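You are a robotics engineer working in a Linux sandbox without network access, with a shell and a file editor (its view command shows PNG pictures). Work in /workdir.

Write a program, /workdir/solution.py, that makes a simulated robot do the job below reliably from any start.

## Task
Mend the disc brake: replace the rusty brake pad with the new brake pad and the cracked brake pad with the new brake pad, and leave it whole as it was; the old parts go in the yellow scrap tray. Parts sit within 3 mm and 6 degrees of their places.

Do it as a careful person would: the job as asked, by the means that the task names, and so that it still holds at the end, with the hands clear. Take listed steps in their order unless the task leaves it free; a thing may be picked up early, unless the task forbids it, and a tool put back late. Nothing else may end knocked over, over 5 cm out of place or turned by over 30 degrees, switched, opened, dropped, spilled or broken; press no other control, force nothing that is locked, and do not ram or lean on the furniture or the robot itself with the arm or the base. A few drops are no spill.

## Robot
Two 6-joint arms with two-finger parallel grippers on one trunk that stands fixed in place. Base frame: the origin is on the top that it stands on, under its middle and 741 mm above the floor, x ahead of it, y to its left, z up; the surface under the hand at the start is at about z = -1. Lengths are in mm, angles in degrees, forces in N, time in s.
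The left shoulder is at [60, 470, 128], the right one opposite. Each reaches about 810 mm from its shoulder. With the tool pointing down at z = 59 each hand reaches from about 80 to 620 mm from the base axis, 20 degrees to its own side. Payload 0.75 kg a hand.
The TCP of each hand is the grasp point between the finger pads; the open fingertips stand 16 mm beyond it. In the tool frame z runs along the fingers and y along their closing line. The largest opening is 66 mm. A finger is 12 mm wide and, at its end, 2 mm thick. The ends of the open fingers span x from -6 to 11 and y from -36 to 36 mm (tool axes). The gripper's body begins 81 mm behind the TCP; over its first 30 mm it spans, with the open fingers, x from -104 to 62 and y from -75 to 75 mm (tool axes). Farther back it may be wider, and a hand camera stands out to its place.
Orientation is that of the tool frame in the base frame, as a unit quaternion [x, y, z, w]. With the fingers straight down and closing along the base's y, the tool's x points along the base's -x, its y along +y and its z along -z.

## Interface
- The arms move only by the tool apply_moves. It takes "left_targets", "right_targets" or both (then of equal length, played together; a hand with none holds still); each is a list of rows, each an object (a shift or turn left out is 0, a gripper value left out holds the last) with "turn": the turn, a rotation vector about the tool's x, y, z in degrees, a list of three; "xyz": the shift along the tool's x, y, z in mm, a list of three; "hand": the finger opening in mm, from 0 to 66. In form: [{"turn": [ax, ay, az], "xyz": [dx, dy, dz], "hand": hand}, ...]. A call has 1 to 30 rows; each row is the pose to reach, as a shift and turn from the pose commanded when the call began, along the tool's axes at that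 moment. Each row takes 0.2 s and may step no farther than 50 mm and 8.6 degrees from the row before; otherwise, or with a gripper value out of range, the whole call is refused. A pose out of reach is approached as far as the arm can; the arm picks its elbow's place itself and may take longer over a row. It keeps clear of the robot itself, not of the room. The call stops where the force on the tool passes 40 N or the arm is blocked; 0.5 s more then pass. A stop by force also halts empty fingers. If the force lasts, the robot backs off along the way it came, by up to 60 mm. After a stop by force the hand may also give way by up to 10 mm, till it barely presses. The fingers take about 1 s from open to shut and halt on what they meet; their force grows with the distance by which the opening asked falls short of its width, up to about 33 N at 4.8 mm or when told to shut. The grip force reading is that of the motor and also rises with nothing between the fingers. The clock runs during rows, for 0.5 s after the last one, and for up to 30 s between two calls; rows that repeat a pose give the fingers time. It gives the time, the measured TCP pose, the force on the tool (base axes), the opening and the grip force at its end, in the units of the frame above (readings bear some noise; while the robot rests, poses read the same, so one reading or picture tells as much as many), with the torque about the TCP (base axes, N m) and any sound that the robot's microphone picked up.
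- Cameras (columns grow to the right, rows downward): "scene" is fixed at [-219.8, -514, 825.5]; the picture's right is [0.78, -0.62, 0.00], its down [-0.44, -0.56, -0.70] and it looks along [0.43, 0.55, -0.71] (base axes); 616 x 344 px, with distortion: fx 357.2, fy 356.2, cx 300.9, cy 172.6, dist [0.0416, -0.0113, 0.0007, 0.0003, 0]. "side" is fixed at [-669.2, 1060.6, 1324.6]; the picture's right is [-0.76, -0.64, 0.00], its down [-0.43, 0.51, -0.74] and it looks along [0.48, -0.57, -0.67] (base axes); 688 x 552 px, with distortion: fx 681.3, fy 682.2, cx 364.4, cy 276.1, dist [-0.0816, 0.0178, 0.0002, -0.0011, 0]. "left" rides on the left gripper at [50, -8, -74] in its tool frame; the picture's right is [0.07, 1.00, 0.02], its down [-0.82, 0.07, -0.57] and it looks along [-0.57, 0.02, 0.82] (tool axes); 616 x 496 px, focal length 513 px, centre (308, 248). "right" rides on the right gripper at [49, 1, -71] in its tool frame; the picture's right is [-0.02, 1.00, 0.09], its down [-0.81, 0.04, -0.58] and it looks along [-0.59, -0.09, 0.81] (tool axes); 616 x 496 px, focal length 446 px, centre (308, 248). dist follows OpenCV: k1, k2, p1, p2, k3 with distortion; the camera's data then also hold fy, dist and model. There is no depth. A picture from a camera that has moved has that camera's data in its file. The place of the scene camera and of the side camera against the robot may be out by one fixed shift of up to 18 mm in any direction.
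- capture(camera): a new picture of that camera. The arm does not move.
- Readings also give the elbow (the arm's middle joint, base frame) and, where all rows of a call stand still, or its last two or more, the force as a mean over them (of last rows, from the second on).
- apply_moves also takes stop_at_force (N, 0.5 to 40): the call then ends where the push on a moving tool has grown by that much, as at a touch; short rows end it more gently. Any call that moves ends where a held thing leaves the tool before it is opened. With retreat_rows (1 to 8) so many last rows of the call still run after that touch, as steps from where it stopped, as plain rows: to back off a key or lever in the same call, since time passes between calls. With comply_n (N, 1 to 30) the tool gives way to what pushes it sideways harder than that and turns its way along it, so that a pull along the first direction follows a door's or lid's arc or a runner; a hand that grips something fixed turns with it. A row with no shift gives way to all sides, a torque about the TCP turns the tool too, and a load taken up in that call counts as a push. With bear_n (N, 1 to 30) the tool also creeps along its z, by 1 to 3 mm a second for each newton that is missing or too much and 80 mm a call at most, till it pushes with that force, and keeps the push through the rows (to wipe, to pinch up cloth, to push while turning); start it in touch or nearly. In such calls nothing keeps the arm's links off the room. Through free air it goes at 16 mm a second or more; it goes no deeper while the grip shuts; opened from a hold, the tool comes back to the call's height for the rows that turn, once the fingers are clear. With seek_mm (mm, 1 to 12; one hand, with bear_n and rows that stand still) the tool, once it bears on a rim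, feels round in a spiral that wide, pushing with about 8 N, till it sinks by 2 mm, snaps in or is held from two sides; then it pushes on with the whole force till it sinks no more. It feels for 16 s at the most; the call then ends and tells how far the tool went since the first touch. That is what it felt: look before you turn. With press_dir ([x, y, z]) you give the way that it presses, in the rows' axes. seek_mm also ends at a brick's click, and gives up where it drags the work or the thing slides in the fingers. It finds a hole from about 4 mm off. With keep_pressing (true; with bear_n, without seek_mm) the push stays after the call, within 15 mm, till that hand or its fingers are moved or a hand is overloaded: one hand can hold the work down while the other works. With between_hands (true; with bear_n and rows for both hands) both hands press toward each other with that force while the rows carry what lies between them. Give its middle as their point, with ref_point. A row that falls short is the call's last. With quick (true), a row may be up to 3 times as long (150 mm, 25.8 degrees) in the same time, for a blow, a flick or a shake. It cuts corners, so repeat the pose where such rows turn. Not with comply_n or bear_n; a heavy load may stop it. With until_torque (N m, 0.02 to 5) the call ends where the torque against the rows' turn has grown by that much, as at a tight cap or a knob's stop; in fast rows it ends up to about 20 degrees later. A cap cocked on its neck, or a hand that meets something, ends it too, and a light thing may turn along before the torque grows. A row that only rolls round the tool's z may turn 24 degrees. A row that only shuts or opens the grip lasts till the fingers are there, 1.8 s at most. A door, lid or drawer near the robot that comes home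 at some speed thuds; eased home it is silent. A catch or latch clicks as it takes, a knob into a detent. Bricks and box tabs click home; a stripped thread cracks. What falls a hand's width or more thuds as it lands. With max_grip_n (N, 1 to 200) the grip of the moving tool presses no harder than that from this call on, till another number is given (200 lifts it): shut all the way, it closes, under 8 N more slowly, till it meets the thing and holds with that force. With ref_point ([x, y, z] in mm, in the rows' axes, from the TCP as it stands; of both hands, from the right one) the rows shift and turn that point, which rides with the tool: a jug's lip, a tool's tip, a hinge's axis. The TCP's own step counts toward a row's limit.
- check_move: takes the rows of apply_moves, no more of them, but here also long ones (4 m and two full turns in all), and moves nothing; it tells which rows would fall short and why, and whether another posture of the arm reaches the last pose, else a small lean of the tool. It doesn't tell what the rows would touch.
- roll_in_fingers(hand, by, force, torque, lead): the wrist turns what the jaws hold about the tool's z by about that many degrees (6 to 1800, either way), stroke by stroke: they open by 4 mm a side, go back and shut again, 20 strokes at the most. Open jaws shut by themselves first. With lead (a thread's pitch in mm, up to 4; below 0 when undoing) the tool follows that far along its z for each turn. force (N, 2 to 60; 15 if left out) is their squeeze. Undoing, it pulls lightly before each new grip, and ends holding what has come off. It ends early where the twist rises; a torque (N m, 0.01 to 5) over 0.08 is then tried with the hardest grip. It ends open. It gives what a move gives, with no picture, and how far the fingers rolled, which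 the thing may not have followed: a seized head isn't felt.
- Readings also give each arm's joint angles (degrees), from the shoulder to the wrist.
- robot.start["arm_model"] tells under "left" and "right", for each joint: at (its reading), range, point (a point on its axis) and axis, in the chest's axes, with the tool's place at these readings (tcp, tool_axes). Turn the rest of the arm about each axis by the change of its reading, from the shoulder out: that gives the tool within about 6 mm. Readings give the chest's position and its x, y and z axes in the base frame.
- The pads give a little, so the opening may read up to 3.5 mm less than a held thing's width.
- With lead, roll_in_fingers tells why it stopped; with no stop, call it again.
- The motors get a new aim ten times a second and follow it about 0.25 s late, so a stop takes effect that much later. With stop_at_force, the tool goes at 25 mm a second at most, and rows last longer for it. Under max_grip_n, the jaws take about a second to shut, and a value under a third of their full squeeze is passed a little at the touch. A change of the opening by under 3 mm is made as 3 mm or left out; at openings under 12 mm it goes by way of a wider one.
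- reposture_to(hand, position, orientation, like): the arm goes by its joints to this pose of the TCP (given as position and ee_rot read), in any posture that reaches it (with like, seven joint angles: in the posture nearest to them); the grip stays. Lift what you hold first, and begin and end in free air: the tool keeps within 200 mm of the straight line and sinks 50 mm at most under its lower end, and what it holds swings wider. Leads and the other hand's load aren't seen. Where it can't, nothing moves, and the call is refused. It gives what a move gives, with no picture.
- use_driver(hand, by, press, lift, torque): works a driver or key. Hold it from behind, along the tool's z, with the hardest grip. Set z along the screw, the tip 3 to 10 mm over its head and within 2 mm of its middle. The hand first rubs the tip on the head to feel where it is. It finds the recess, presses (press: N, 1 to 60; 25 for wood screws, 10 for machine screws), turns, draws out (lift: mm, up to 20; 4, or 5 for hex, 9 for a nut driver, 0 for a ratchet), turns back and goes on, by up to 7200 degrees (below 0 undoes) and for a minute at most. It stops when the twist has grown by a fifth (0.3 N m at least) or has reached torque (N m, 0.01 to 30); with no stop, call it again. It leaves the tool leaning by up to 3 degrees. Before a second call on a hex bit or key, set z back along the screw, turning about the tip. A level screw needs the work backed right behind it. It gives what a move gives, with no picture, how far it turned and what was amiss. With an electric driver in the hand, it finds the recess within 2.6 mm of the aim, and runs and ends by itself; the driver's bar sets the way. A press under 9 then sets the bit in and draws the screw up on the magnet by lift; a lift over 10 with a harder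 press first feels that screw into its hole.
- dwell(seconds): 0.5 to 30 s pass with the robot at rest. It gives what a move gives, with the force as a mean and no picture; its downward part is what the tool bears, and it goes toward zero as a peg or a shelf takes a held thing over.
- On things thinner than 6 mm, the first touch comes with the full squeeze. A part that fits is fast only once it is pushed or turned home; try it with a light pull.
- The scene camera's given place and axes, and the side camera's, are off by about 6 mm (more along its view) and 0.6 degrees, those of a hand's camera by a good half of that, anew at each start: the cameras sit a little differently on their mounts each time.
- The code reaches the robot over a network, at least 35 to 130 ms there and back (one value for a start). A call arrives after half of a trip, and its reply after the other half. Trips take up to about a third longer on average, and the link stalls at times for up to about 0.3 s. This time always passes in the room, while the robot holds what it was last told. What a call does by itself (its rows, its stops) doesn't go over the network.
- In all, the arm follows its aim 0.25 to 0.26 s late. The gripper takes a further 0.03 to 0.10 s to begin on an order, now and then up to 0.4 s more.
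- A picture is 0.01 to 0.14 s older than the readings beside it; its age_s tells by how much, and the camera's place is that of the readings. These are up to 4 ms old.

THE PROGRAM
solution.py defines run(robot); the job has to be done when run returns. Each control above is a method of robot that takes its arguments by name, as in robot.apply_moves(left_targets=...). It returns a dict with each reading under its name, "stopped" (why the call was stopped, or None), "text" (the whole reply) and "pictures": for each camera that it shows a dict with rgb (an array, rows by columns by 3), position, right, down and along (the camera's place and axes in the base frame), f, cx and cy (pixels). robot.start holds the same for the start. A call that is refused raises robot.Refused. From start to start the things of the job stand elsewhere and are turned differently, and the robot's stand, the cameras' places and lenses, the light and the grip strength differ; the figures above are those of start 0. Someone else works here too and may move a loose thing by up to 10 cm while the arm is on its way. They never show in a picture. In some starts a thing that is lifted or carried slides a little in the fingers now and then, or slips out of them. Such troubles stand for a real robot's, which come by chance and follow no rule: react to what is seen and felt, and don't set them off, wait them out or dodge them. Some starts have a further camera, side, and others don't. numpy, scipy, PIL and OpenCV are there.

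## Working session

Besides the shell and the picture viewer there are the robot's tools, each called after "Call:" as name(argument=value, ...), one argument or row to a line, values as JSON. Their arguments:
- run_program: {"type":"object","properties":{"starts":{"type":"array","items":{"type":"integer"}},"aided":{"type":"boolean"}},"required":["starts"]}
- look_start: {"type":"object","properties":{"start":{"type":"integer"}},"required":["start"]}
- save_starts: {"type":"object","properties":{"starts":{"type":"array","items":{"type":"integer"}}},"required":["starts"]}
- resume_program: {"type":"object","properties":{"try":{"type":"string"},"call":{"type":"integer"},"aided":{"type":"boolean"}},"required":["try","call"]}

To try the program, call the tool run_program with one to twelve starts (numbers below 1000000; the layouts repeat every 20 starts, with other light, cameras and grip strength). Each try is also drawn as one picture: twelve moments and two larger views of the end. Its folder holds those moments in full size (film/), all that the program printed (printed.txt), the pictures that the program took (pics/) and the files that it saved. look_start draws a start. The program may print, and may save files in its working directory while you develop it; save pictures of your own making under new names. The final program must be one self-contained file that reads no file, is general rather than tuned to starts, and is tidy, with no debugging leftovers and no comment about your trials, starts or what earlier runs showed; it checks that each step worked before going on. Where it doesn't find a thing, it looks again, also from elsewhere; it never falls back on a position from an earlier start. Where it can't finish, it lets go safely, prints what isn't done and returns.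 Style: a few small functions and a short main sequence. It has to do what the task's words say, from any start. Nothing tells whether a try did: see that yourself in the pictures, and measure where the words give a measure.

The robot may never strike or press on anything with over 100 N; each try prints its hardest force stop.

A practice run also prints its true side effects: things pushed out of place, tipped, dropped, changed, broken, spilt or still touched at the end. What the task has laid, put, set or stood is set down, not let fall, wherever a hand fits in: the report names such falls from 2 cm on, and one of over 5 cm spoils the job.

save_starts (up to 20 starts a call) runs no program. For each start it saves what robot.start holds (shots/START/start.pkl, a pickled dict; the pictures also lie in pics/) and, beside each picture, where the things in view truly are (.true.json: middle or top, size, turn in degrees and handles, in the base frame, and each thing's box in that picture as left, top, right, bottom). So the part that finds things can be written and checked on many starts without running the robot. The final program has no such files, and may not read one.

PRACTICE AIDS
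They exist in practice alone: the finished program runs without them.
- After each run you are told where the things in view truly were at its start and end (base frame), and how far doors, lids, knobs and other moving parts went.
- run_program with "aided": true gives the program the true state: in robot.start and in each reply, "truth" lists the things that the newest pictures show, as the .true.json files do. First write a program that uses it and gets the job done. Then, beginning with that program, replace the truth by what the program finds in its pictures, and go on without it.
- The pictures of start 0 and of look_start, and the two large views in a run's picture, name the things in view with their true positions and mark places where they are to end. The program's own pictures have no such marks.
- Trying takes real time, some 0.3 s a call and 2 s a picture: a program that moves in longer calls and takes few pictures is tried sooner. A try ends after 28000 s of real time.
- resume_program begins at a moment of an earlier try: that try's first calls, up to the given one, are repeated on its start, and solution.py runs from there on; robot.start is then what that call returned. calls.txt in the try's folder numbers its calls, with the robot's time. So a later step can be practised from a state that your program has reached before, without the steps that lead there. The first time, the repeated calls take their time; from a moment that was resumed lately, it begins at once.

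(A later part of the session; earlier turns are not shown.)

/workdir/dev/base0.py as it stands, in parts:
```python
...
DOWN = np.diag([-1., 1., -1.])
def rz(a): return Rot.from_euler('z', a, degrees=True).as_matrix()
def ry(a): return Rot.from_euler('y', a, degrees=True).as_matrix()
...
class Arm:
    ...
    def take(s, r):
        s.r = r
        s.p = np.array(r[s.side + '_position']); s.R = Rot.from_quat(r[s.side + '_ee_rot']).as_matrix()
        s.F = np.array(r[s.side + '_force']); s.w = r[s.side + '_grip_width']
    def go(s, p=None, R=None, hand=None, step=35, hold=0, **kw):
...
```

View /workdir/pics/a.png

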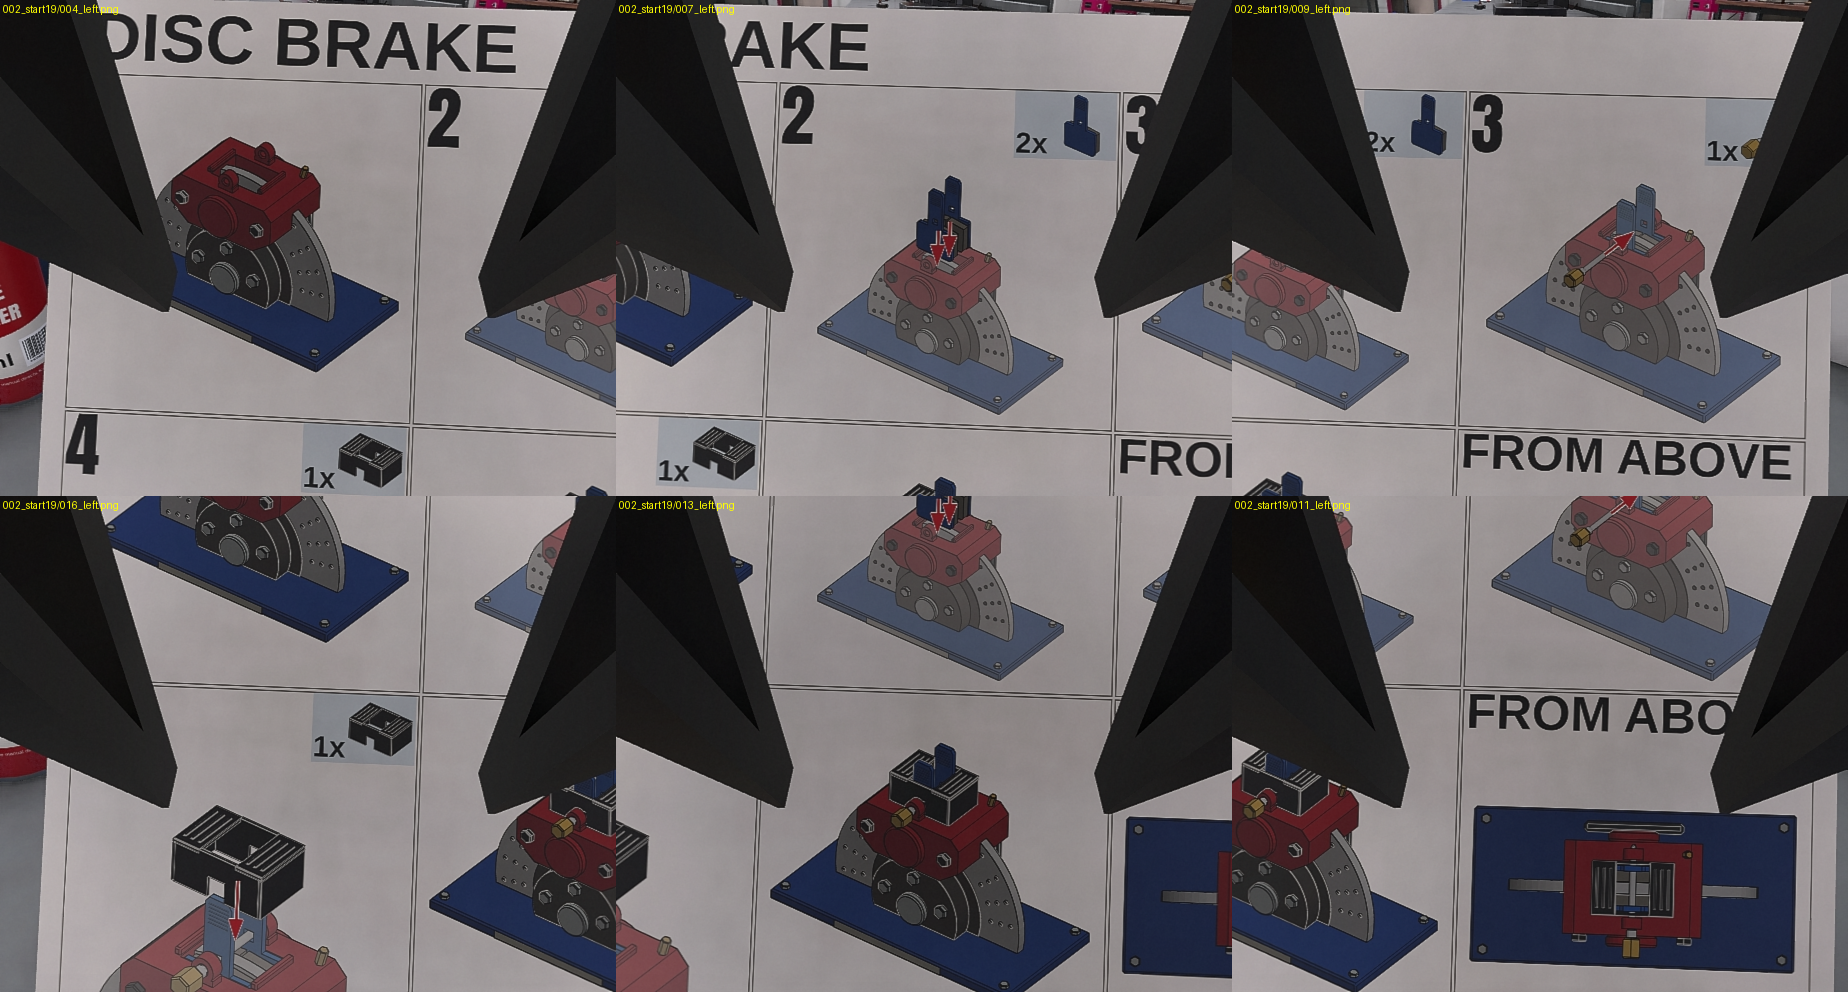

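View /workdir/pics/b.png

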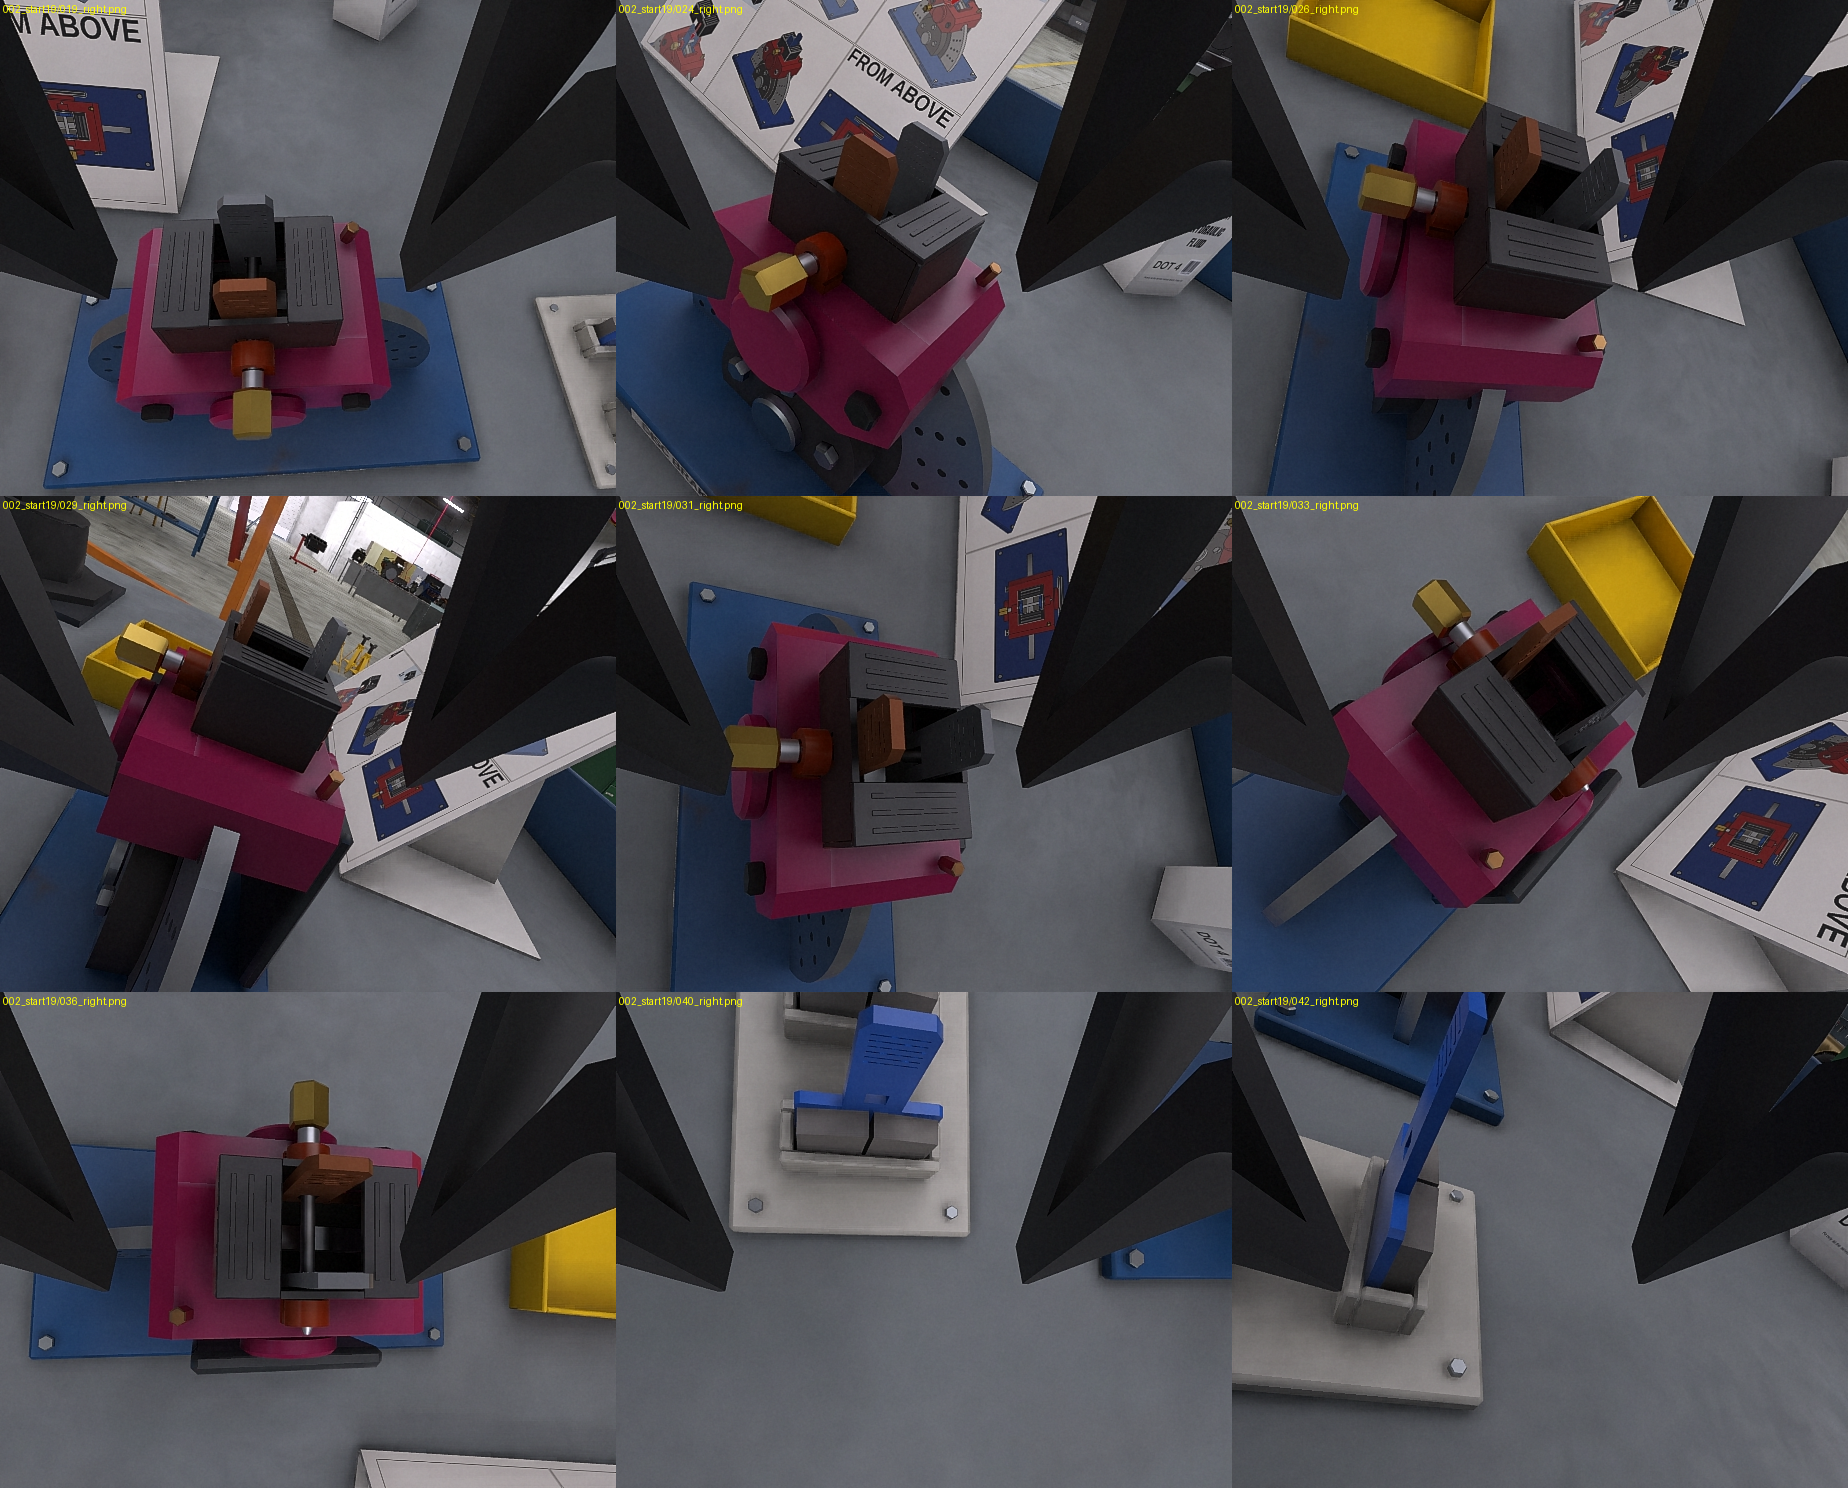

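```bash
cd /workdir; cat > dev/zoom.py <<'EOF'
import sys,cv2,numpy as np
def zoom(f,x0,y0,x1,y1,k,gamma=0.6,grid=20):
    im=cv2.imread(f) if isinstance(f,str) else f
    im=(255*(im/255.)**gamma).astype(np.uint8)
    c=cv2.resize(im[y0:y1,x0:x1],None,fx=k,fy=k,interpolation=cv2.INTER_CUBIC)
    for x in range(-(-x0//grid)*grid,x1,grid):
        X=int((x-x0+.5)*k); cv2.putText(c,str(x),(X-10,10),0,.35,(0,255,255),1)
        for y in range(-(-y0//grid)*grid,y1,grid):
            cv2.circle(c,(X,int((y-y0+.5)*k)),1,(0,255,0),-1)
    for y in range(-(-y0//grid)*grid,y1,grid): cv2.putText(c,str(y),(0,int((y-y0+.5)*k)+4),0,.35,(0,255,255),1)
    return c
if __name__=='__main__':
    cv2.imwrite(sys.argv[1],zoom(sys.argv[2],*map(int,sys.argv[3:7]),float(sys.argv[7])))
EOF
python3 - <<'EOF'
import pickle,numpy as np
np.set_printoptions(precision=2,suppress=True,linewidth=150)
from scipy.spatial.transform import Rotation as Rot
for s in (0,3,19):
  d=pickle.load(open(f'shots/{s}/start.pkl','rb'))
  for side in ('left','right'):
    m=d['arm_model'][side]
    P=np.array(m['point']+[m['tcp']]);A=np.array(m['axis']);T=np.array(m['tool_axes']).T
    for j in range(7):
        if j==2: continue
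        R=Rot.from_rotvec(-A[j]/np.linalg.norm(A[j])*np.radians(m['at'][j])).as_matrix()
        P[j+1:]=(P[j+1:]-P[j])@R.T+P[j];A[j+1:]=A[j+1:]@R.T;T=R@T
    if s==0: print(side,A.round(2).tolist(),T.round(3).tolist())
    print(P.round(1).tolist())
for s in range(20):
  d=pickle.load(open(f'shots/{s}/start.pkl','rb'));o=[]
  for side in ('left','right'):
    R=Rot.from_quat(d[side+'_ee_rot']).as_matrix();c=d['pictures'][side]
    o+=[R.T@(c['position']-d[side+'_position']),R.T@c['along'],R.T@c['right']]
  print(s,*o)
EOF
```

```text
left [[0.0, 0.0, -1.0], [0.0, 1.0, 0.0], [0.0, 0.0, 0.0], [0.0, 1.0, 0.0], [-0.0, -0.0, -1.0], [-0.0, 1.0, 0.0], [-0.0, -0.0, -1.0]] [[1.0, 0.001, -0.001], [-0.001, 1.0, 0.0], [0.001, 0.0, 1.0]]
[[60.0, 470.0, -48.0], [60.0, 470.0, 0.0], [60.0, 470.0, 0.0], [119.5, 469.9, 300.0], [119.6, 470.0, 500.1], [119.5, 470.0, 600.0], [119.5, 470.0, 704.7], [119.4, 470.0, 799.7]]
right [[0.0, 0.0, 1.0], [0.0, 1.0, 0.0], [0.0, 0.0, 0.0], [0.0, 1.0, -0.0], [0.0, -0.0, 1.0], [0.0, 1.0, 0.0], [0.0, -0.0, 1.0]] [[1.0, -0.001, -0.001], [0.001, 1.0, -0.0], [0.001, 0.0, 1.0]]
[[60.0, -470.0, -48.0], [60.0, -470.0, 0.0], [60.0, -470.0, 0.0], [119.6, -470.0, 300.0], [119.5, -470.0, 500.0], [119.5, -470.1, 600.0], [119.5, -470.0, 704.7], [119.5, -470.1, 799.7]]
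[[60.0, 470.0, -48.0], [60.0, 470.0, 0.0], [60.0, 470.0, 0.0], [119.6, 470.0, 300.1], [119.6, 469.9, 500.0], [119.6, 470.0, 600.1], [119.6, 470.0, 704.8], [119.6, 470.1, 799.8]]
[[60.0, -470.0, -48.0], [60.0, -470.0, 0.0], [60.0, -470.0, 0.0], [119.5, -470.0, 300.0], [119.5, -470.0, 500.0], [119.5, -470.0, 600.0], [119.5, -470.0, 704.8], [119.4, -470.0, 799.8]]
[[60.0, 470.0, -48.0], [60.0, 470.0, -0.0], [60.0, 470.0, -0.0], [119.6, 470.0, 300.0], [119.5, 470.0, 500.0], [119.5, 470.0, 600.0], [119.5, 470.0, 704.7], [119.5, 470.0, 799.7]]
[[60.0, -470.0, -48.0], [60.0, -470.0, 0.0], [60.0, -470.0, 0.0], [119.5, -470.0, 300.1], [119.6, -470.0, 500.1], [119.5, -470.0, 600.1], [119.5, -470.0, 704.9], [119.4, -470.0, 799.9]]
0 [ 50.73  -5.85 -74.91] [-0.57  0.02  0.82] [0.07 1.   0.02] [ 48.51   0.93 -72.15] [-0.59 -0.09  0.8 ] [-0.02  1.    0.09]
1 [ 55.14  -7.86 -74.8 ] [-0.54  0.09  0.84] [ 0.1   0.99 -0.04] [ 52.93   2.87 -73.81] [-0.54 -0.04  0.84] [-0.11  0.99 -0.02]
2 [ 53.66   0.45 -74.84] [-0.52  0.07  0.85] [ 0.1   0.99 -0.01] [ 52.49  -0.66 -74.06] [-0.56 -0.09  0.82] [-0.14  0.99  0.02]
3 [ 55.61  -4.44 -74.15] [-0.59  0.08  0.8 ] [0.17 0.98 0.02] [ 50.51   8.63 -73.38] [-0.51 -0.01  0.86] [-0.1   0.99 -0.04]
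4 [ 55.61  -6.87 -75.18] [-0.53  0.08  0.84] [ 0.03  1.   -0.08] [ 45.14   8.7  -69.5 ] [-0.53 -0.09  0.84] [-0.01  0.99  0.1 ]
5 [ 48.5   -6.   -71.94] [-0.62  0.05  0.79] [ 0.05  1.   -0.03] [ 48.23   6.8  -74.5 ] [-0.51 -0.07  0.86] [-0.12  0.99  0.01]
6 [ 46.3   -3.88 -69.34] [-0.64  0.03  0.77] [0.1  0.99 0.04] [ 47.98   7.22 -69.57] [-0.55 -0.05  0.83] [-0.14  0.99 -0.04]
7 [ 55.84   1.35 -73.8 ] [-0.6   0.07  0.8 ] [ 0.01  1.   -0.08] [ 49.14  -2.22 -69.79] [-0.61 -0.02  0.79] [-0.11  0.99 -0.06]
8 [ 48.93   0.36 -72.42] [-0.59  0.06  0.81] [0.11 0.99 0.01] [ 46.13   3.13 -71.32] [-0.55 -0.1   0.83] [-0.05  1.    0.08]
9 [ 44.37  -3.28 -69.14] [-0.63  0.07  0.78] [ 0.07  1.   -0.03] [ 49.25   7.77 -72.43] [-0.63 -0.09  0.77] [-0.04  1.    0.08]
10 [ 47.95  -5.73 -72.56] [-0.6  -0.02  0.8 ] [0.05 1.   0.06] [ 49.47   1.76 -73.55] [-0.58 -0.01  0.81] [-0.07  1.   -0.03]
11 [ 57.07  -1.15 -75.39] [-0.53  0.06  0.84] [ 0.02  1.   -0.06] [ 50.31   4.53 -72.98] [-0.57 -0.06  0.82] [-0.15  0.99 -0.04]
12 [ 54.76  -1.95 -69.72] [-0.58  0.09  0.81] [ 0.08  1.   -0.05] [ 52.63   1.52 -73.7 ] [-0.56  0.02  0.83] [-0.06  1.   -0.06]
13 [ 47.86   4.54 -73.35] [-0.5   0.04  0.87] [0.14 0.99 0.04] [ 50.26   7.36 -71.86] [-0.58 -0.05  0.81] [-0.05  1.    0.02]
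14 [ 53.54  -2.78 -72.03] [-0.63 -0.01  0.77] [0.04 1.   0.05] [ 52.59   1.87 -70.61] [-0.56 -0.09  0.82] [-0.06  1.    0.07]
15 [ 53.49  -2.61 -74.71] [-0.56  0.07  0.82] [0.13 0.99 0.01] [ 44.98   6.58 -71.71] [-0.54 -0.02  0.84] [-0.11  0.99 -0.05]
16 [ 47.2   -1.66 -70.78] [-0.55 -0.03  0.83] [0.04 1.   0.06] [ 52.9    4.88 -73.64] [-0.58 -0.11  0.81] [-0.14  0.99  0.02]
17 [ 53.76   2.93 -70.21] [-0.55  0.05  0.83] [ 0.06  1.   -0.02] [ 52.57   8.35 -75.24] [-0.53 -0.03  0.85] [-0.    1.    0.04]
18 [ 50.09   1.76 -73.22] [-0.63 -0.01  0.78] [0.03 1.   0.03] [ 47.36  -2.22 -69.55] [-0.55 -0.01  0.84] [-0.13  0.99 -0.07]
19 [ 57.51   3.94 -73.55] [-0.59  0.01  0.8 ] [ 0.02  1.   -0.  ] [ 51.76  -2.89 -74.55] [-0.52 -0.06  0.85] [-0.04  1.    0.05]
```

```bash
cd /workdir; P=runs/002_start19/pics; python3 dev/zoom.py pics/a.png $P/019_right.png 120 0 590 320 3.2; python3 dev/zoom.py pics/b.png $P/024_right.png 180 0 540 390 3.2
```

```text
(no output)
```

View /workdir/pics/a.png

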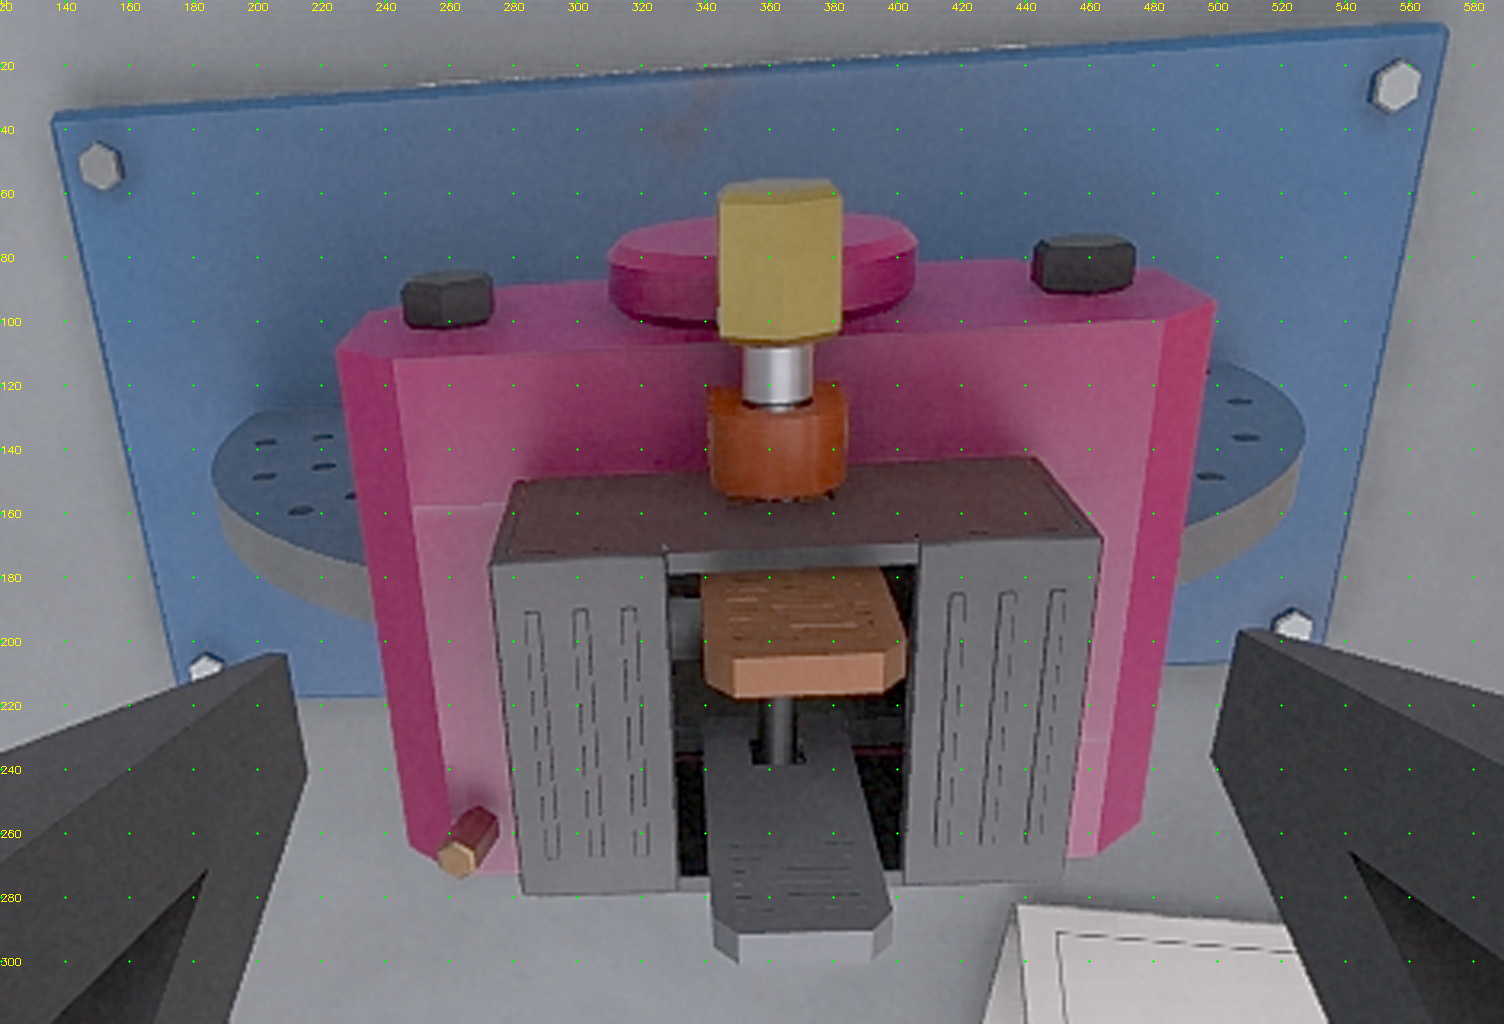

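View /workdir/pics/b.png

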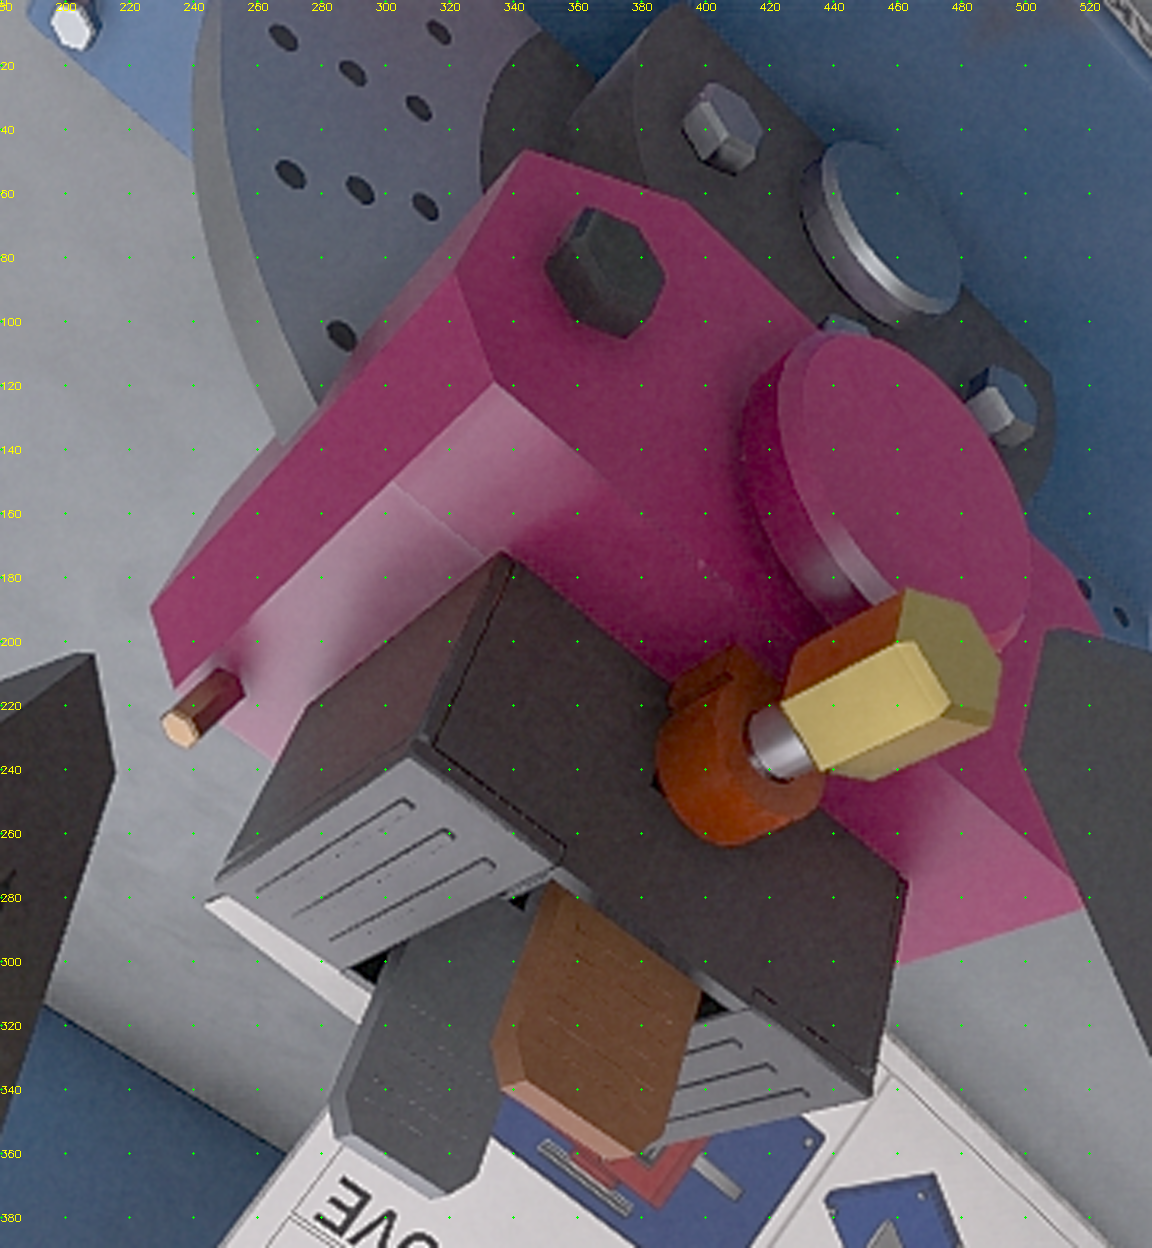

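```bash
cd /workdir; cat > dev/ba0.py <<'EOF'
import numpy as np,json
from scipy.optimize import least_squares
from scipy.spatial.transform import Rotation as Rot
np.set_printoptions(precision=2,suppress=True,linewidth=150)
O={}
def add(img,f,d): O[img]={k:f(np.array(v,float)) for k,v in d.items()}
add('019',lambda v:np.array([120,0])+v/3.2-.5,{'plate--':(56,123),'plate-+':(1446,36),'bolt--':(99,167),'bolt-+':(1398,86),'bolt+-':(206,672),'bolt++':(1294,630),'top--':(394,358),'top-+':(1163,318),'top++':(1098,855),'sh--':(337,349),'sh-+':(1216,301),'sh+-':(409,843),'sh++':(1141,821),'ct--':(491,565),'ct-+':(1102,536),'ct+-':(523,896),'ct++':(1063,881),'cb--':(513,481),'cb-+':(1040,456),'tabo--':(734,657),'tabo-+':(883,652),'tabi--':(735,697),'tabi-+':(882,693),'tabi+-':(739,934),'tabi++':(873,931),'tabo+-':(739,964),'tabo++':(872,961),'win--':(667,573),'win-+':(917,563),'win+-':(679,877),'win++':(904,871),'he-0':(779,199),'hn-0':(779,344),'nip+-':(457,859)})
add('024',lambda v:np.array([180,0])+v/3.2-.5,{'top--':(495,382),'sh--':(456,272),'sh+-':(150,607),'low--':(526,149),'bot--':(685,201),'ct--':(411,751),'ct-+':(873,1097),'ct+-':(214,885),'cb--':(503,552),'cb-+':(908,881),'cb+-':(308,707),'tabo--':(514,1079),'tabi--':(499,1091),'tabo-+':(634,1155),'nip+-':(181,727),'bolt+-':(74,29),'he-0':(949,708),'hn-0':(818,770)})
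add('026',lambda v:np.array([615+1232,495])-v,{'ct--':(1484,263),'ct+-':(1612,284),'ct-+':(1488,102),'cb--':(1454,302),'cb+-':(1567,318),'nip+-':(1600,343),'bolt-+':(1351,151),'plate-+':(1338,142),'low--':(1374,396),'low+-':(1592,402)})
add('031',lambda v:np.array([615+616,495+496])-v,{'ct--':(853,846),'ct+-':(972,838),'ct-+':(849,641),'ct++':(955,659),'nip+-':(958,870),'bolt-+':(707,595),'bolt++':(869,627),'bolt+-':(886,986),'plate-+':(692,582)})
add('036',lambda v:np.array([615,495+992])-v,{'ct--':(218,1155),'ct+-':(216,1298),'nip+-':(177,1316),'bolt+-':(45,1342),'bolt++':(436,1334),'plate+-':(30,1357),'sh--':(157,1137),'sh+-':(150,1335)})
names=sorted({k[:-2] for o in O.values() for k in o})
C={i:json.load(open(f'runs/002_start19/pics/{i}_right.json')) for i in O}
org=np.array([324.7,2,125.2]);S=.971
sg={'-':-1,'+':1,'0':0}
def res(x,show=False):
    r=[];P=dict(zip(names,x[6*len(O):].reshape(-1,3)))
    for n,(i,o) in enumerate(O.items()):
        c=C[i];d=x[6*n:6*n+6];R=Rot.from_rotvec(d[:3],degrees=True).as_matrix()@np.array([c['right'],c['down'],c['along']]).T
        for k,uv in o.items():
            q=R.T@(org+S*P[k[:-2]]*[sg[k[-2]],sg[k[-1]],1]-c['position']-d[3:])
            e=q[:2]/q[2]*c['f']+[c['cx']-.5,c['cy']-.5]-uv;r+=list(e)
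            if show and np.abs(e).max()>1.2:print(i,k,e)
        if show:print(i,d)
    r+=[(P['ct'][1]-35.6)*100,P['top'][2]*100,P['he'][1],P['hn'][1],(P['bot'][0]-P['top'][0])*10]
    if show:
        for k in P:print(k,P[k])
    return np.array(r)
x0=np.r_[np.zeros(6*len(O)),np.tile([20,20,0.],len(names))]
s=least_squares(res,x0);s=least_squares(res,s.x,loss='soft_l1');res(s.x,True)
EOF
python3 dev/ba0.py
```

```text
019 plate-+ [ 0.13 -1.2 ]
019 [ 1.07  2.3  -1.01  4.13 -5.24  5.46]
024 low-- [-4.86  0.09]
024 cb-+ [0.33 1.26]
024 tabo-- [3.48 0.18]
024 [ 1.34  3.06 -2.37  2.11 -4.17  2.69]
026 ct-- [-8.19 -0.18]
026 ct+- [-1.45 -0.74]
026 ct-+ [2.46 0.34]
026 cb-- [-0.56 -1.53]
026 low-- [10.71  0.22]
026 [ 1.79  3.03 -2.66  1.6  -5.04 -0.63]
031 ct-- [-1.64 -0.35]
031 ct-+ [1.7  0.02]
031 [ 1.72  2.79 -1.58  5.8  -5.19  0.3 ]
036 ct-- [-2.1   0.51]
036 sh+- [ 1.42 -0.83]
036 [ 1.46  3.14 -2.37  4.2  -6.24 -2.16]
bolt [  57.52  130.43 -123.48]
bot [ 40.63  39.18 -53.03]
cb [23.75 35.5   0.83]
ct [23.35 35.6  32.92]
he [59.94 -0.   17.32]
hn [43.62 -0.   17.64]
low [ 47.55  62.85 -22.55]
nip [31.03 48.54 10.79]
plate [  66.32  139.12 -126.67]
sh [40.4  59.93 -9.83]
tabi [15.17  7.72 55.64]
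tabo [19.58  7.81 55.33]
top [40.63 50.38  0.  ]
win [21.2  14.65 33.34]
```

```bash
cd /workdir; python3 - <<'EOF'
import sys;sys.path.insert(0,'dev')
from zoom import *
P='runs/002_start19/pics/'
a=[zoom(P+f+'.png',0,140,616,496,1.6,.4,40) for f in ('013_left','040_right','047_right','049_right')]
cv2.imwrite('pics/a.png',np.vstack([np.hstack(a[:2]),np.hstack(a[2:])]))
EOF
```

```text
(no output)
```

View /workdir/pics/a.png

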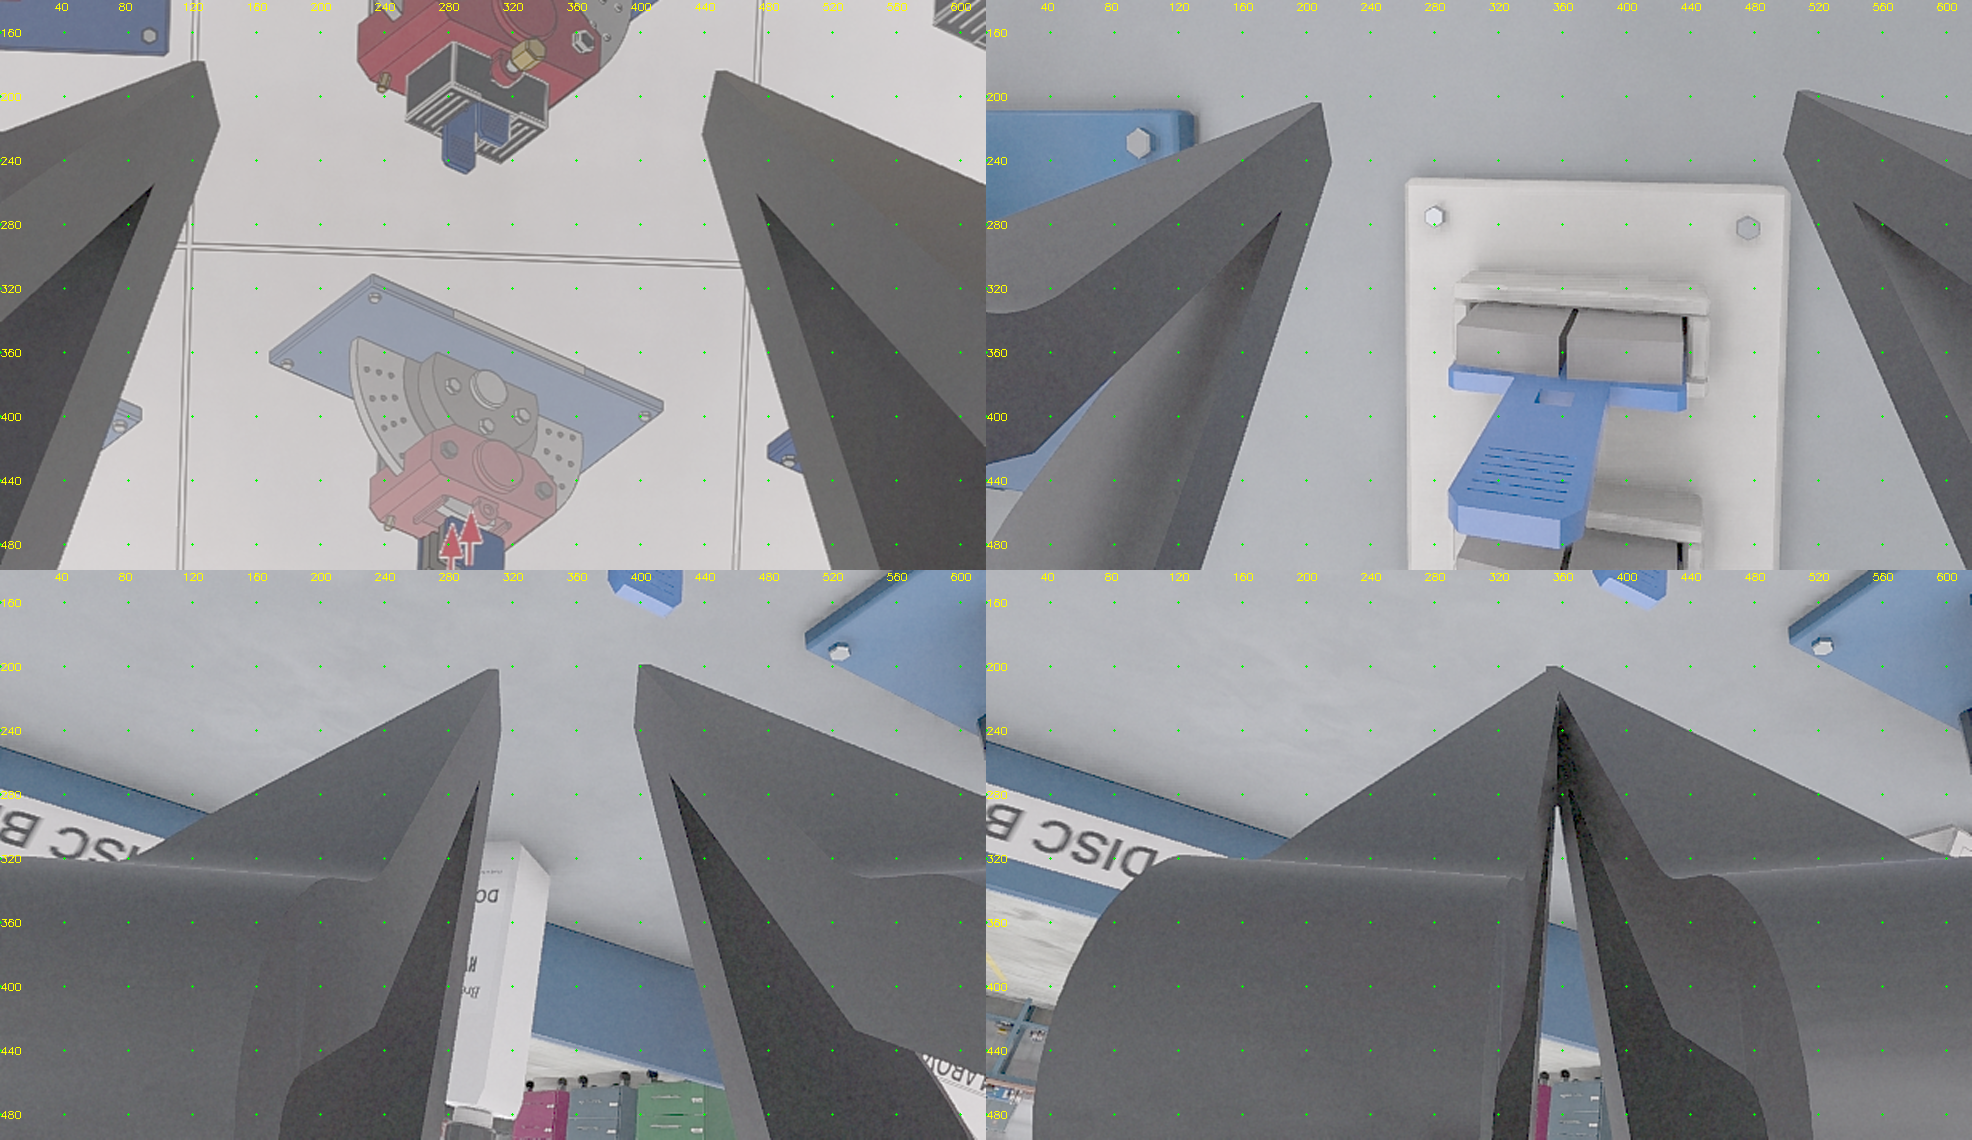

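```bash
cd /workdir; cat >> dev/base0.py <<'EOF'
def ik(side, p, R):
    sg = 1 if side == 'right' else -1
    w = np.array(p) - 199.8 * R[:, 2] - [60, -470 * sg, 128]
    q1 = np.degrees(np.arctan2(w[1], w[0])); r = np.hypot(w[0], w[1]); d = np.hypot(r, w[2])
    a, b, off = np.hypot(59.55, 300), 300., np.degrees(np.arctan2(59.55, 300))
    if d > a + b - .5: return None
    bend = np.degrees(np.arccos((d * d - a * a - b * b) / (2 * a * b)))
    q2 = np.degrees(np.arctan2(r, w[2]) - np.arccos((d * d + a * a - b * b) / (2 * a * d))) - off
    q4 = bend + off
    q5, q6, q7 = Rot.from_matrix((rz(q1) @ ry(q2 + q4)).T @ R).as_euler('ZYZ', degrees=True)
    return np.array([q1 * sg, q2, q4, q5 * sg, q6, q7 * sg])
LOG = []
def snap(arm, tag='', pic=True):
    c = arm.robot.capture(camera=arm.side) if pic else None
    LOG.append(dict(tag=tag, side=arm.side, cp=arm.cp, cR=arm.cR, p=arm.p, R=arm.R, F=arm.F, w=arm.w, q=np.delete(arm.r[arm.side + '_joint angles'], 2), qc=ik(arm.side, arm.cp, arm.cR), pic=c and c['pictures'][arm.side], truth=c and c.get('truth')))
def sgo(arm, p, R, **kw):
    q = ik(arm.side, p, R)
    if q is None or q[4] > 124 or q[2] < 22 or abs(q[5]) > 172: print('skip', p, q); return False
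    arm.go(p, R, **kw); return True
EOF
cat dev/base0.py > solution.py; cat >> solution.py <<'EOF'
def run(robot):
    T = {t['name']: t for t in robot.start['truth']}
    L, R = Arm(robot, 'left'), Arm(robot, 'right')
    c = np.array(T['pad cover']['centre']); yaw = T['pad cover']['yaw'] + 90
    B = rz(yaw)
    snap(L); snap(R)
    for a, tilt, off in [(0, 0, [-10, 0, 80]), (-45, 0, [-10, 0, 80]), (0, -40, [-70, 0, 30]), (45, -35, [-70, 0, 40]), (90, -45, [-90, 0, 10]), (135, -30, [-60, 0, 50]), (180, 0, [-20, 0, 70]), (90, 0, [20, 0, 70]), (90, -15, [-10, 0, 80])]:
        if sgo(R, c + B @ rz(a) @ off, B @ rz(a) @ ry(tilt) @ DOWN): snap(R, 'view')
    p0 = R.cp.copy()
    for ax in range(3):
        for k, d in enumerate([2, 4, 6, 8, 10, 12, 14, 16, 14, 12, 10, 8, 6, 4, 2, 0, -2, -4, -6, -8, -4, 0]):
            R.go(p0 + np.eye(3)[ax] * d); snap(R, f'ax{ax}', k % 2 == 1)
    for k in range(3):
        R.take(robot.dwell(seconds=2)); snap(R, 'dwell', False)
    r = robot.check_move(right_targets=[dict(xyz=[-300, 0, -100])]); print(r)
    n = np.mean([t['centre'] for t in robot.start['truth'] if t['name'] == 'new brake pad'], 0)
    R.go(n + [60, 60, 220], B @ rz(90) @ DOWN)
    for a, tilt, off in [(180, 0, [-20, 0, 100]), (135, 0, [-20, 0, 100]), (90, 0, [-20, 0, 100]), (90, 20, [20, 0, 100]), (45, 0, [-20, 0, 100]), (0, 0, [-20, 0, 100]), (-45, 0, [-20, 0, 100]), (-90, -20, [-50, 0, 90])]:
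        if sgo(R, n + B @ rz(a) @ off, B @ rz(a) @ ry(tilt) @ DOWN): snap(R, 'rack')
    sgo(R, [330, -400, 200], ry(20) @ DOWN)
    for h in (66, 50, 35, 20, 10, 0):
        R.go(hand=h, hold=4); snap(R, 'fing')
    pickle.dump(LOG, open('log.pkl', 'wb'))
EOF
```

```text
(no output)
```

Call:
run_program(
  starts=[7],
  aided=true,
)

```text
start 7: the program ran to its end; ended at 111 s after 153 calls; force stops 0; side effects: none; picture: runs/003_start7/film.png
truly, at the start (base frame, mm): new brake pad middle [160.0, -284.0, 54.0], turned -92.0 degrees; new brake pad middle [218.0, -286.0, 54.0], turned -92.0 degrees; pad pin middle [209.0, -26.0, 145.0], turned -92.0 degrees; pad cover middle [220.0, -26.0, 152.0], turned -92.0 degrees; rusty brake pad middle [207.0, -26.0, 142.0], turned -92.0 degrees; cracked brake pad middle [232.0, -27.0, 142.0], turned 88.0 degrees; yellow scrap tray top [205.0, 268.0, 3.0], turned -84.0 degrees; scrap tray middle [205.0, 268.0, 16.0], turned -84.0 degrees; leaflet middle [589.0, 263.0, 127.0], turned -87.0 degrees; brake cleaner can middle [674.0, 579.0, 99.0], turned -115.0 degrees
truly, at the end (base frame, mm): new brake pad middle [160.0, -284.0, 54.0], turned -92.0 degrees; new brake pad middle [218.0, -286.0, 54.0], turned -92.0 degrees; pad pin middle [209.0, -26.0, 145.0], turned -92.0 degrees; pad cover middle [220.0, -26.0, 152.0], turned -92.0 degrees; rusty brake pad middle [207.0, -26.0, 142.0], turned -92.0 degrees; cracked brake pad middle [232.0, -27.0, 142.0], turned 88.0 degrees; yellow scrap tray top [205.0, 268.0, 3.0], turned -84.0 degrees; scrap tray middle [205.0, 268.0, 16.0], turned -84.0 degrees; leaflet middle [589.0, 263.0, 127.0], turned -87.0 degrees
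], 'size': [404.0, 185.0, 255.0], 'yaw': -87.0, 'tilt': 0, 'foot_top_z': [-1.0, 254.0]}], 'pictures': {}}
right go [ 249. -225.  274.] err [1.5 5.3 0.1] [ 0.08 -0.08 -0.27] F [2.2 2.2 1.8] w 65.9 None [52.7, -8.1, 0.0, 90.3, -0.1, 97.6, -35.1] []
right go [ 208.99 -285.7   154.  ] err [-0.09  1.6   3.7 ] [ 0.11 -0.12 -0.29] F [0.6 2.9 1.5] w 65.9 None [51.3, -21.3, 0.0, 125.2, -0.1, 76.0, -126.4] []
right go [ 202.64 -299.63  154.  ] err [0.16 0.83 0.2 ] [ 0.16 -0.2   0.84] F [2.  2.3 1.6] w 65.9 None [50.3, -24.4, 0.0, 128.3, -0.1, 75.8, -83.6] []
right go [ 188.3  -304.99  154.  ] err [ 1.8  -0.01  0.3 ] [ 0.32 -0.33  0.22] F [2.4 2.  0.8] w 65.9 None [51.8, -27.1, 0.0, 130.2, -0.1, 76.5, -36.4] []
right go [ 189.7  -265.01  154.  ] err [-0.3  -3.49 -1.6 ] [ 0.37 -0.12 -0.04] F [-0.4 -3.1 -2.1] w 65.9 None [63.9, -8.6, 0.0, 116.7, -8.0, 90.0, -22.8] []
right go [ 174.37 -298.64  154.  ] err [1.33 1.44 0.8 ] [-0.28 -0.23  0.69] F [0.9 3.1 1.7] w 65.9 None [56.5, -27.1, 0.0, 130.2, -0.4, 77.1, 12.9] []
right go [ 169.01 -284.3   154.  ] err [-0.51 -3.8  -2.3 ] [-0.34  0.01  0.28] F [-0.6 -3.5 -1.4] w 65.9 None [59.3, -26.1, 0.0, 130.0, -0.1, 76.4, 61.0] []
right go [ 175.36 -270.37  154.  ] err [-0.16 -3.93 -1.  ] [-0.26 -0.01  0.33] F [-0.6 -2.2 -1. ] w 65.9 None [59.6, -23.1, 0.0, 127.5, -0.1, 75.8, 106.1] []
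right go [ 190.74 -235.03  144.  ] err [ 1.36 -2.97 -0.6 ] [ 0.13 -0.17  0.14] F [-1.6 -4.  -0.9] w 65.9 None [66.0, -2.7, 0.0, 112.0, -7.5, 89.2, 159.2] []
right go [ 330. -400.  200.] err [-3.2  2.4 -0.4] [ 0.43  0.15 -0.19] F [-3.2  0.1 -2.1] w 65.9 None [11.9, -2.5, 0.0, 100.8, 4.6, 101.4, 12.0] []
right go [ 330. -400.  200.] err [-2.7  2.3 -0.7] [0.6  0.28 0.13] F [-4.6 -0.2 -2.6] w 65.9 None [11.9, -2.4, 0.0, 100.7, 4.6, 101.5, 11.7] []
right go [ 330. -400.  200.] err [-2.8  2.3 -0.7] [0.6  0.28 0.13] F [-3.5 -0.7 -2.5] w 50.0 None [11.9, -2.4, 0.0, 100.7, 4.6, 101.5, 11.7] []
right go [ 330. -400.  200.] err [-2.9  2.3 -0.6] [0.6  0.28 0.13] F [-3.3 -0.4 -2.7] w 35.1 None [11.9, -2.4, 0.0, 100.7, 4.6, 101.5, 11.7] []
right go [ 330. -400.  200.] err [-3.   2.2 -0.6] [0.6  0.39 0.13] F [-2.8 -1.1 -1.2] w 19.9 None [11.9, -2.4, 0.0, 100.7, 4.6, 101.5, 11.7] []
right go [ 330. -400.  200.] err [-2.4  2.3  0.1] [0.6  0.28 0.13] F [-2.9 -0.8 -1. ] w 10.1 None [11.9, -2.4, 0.0, 100.5, 4.6, 101.6, 11.7] []
right go [ 330. -400.  200.] err [-2.4  2.3  0.1] [0.6  0.28 0.13] F [-2.5  0.2 -0.9] w 0.0 None [11.9, -2.4, 0.0, 100.5, 4.6, 101.6, 11.7] []
```

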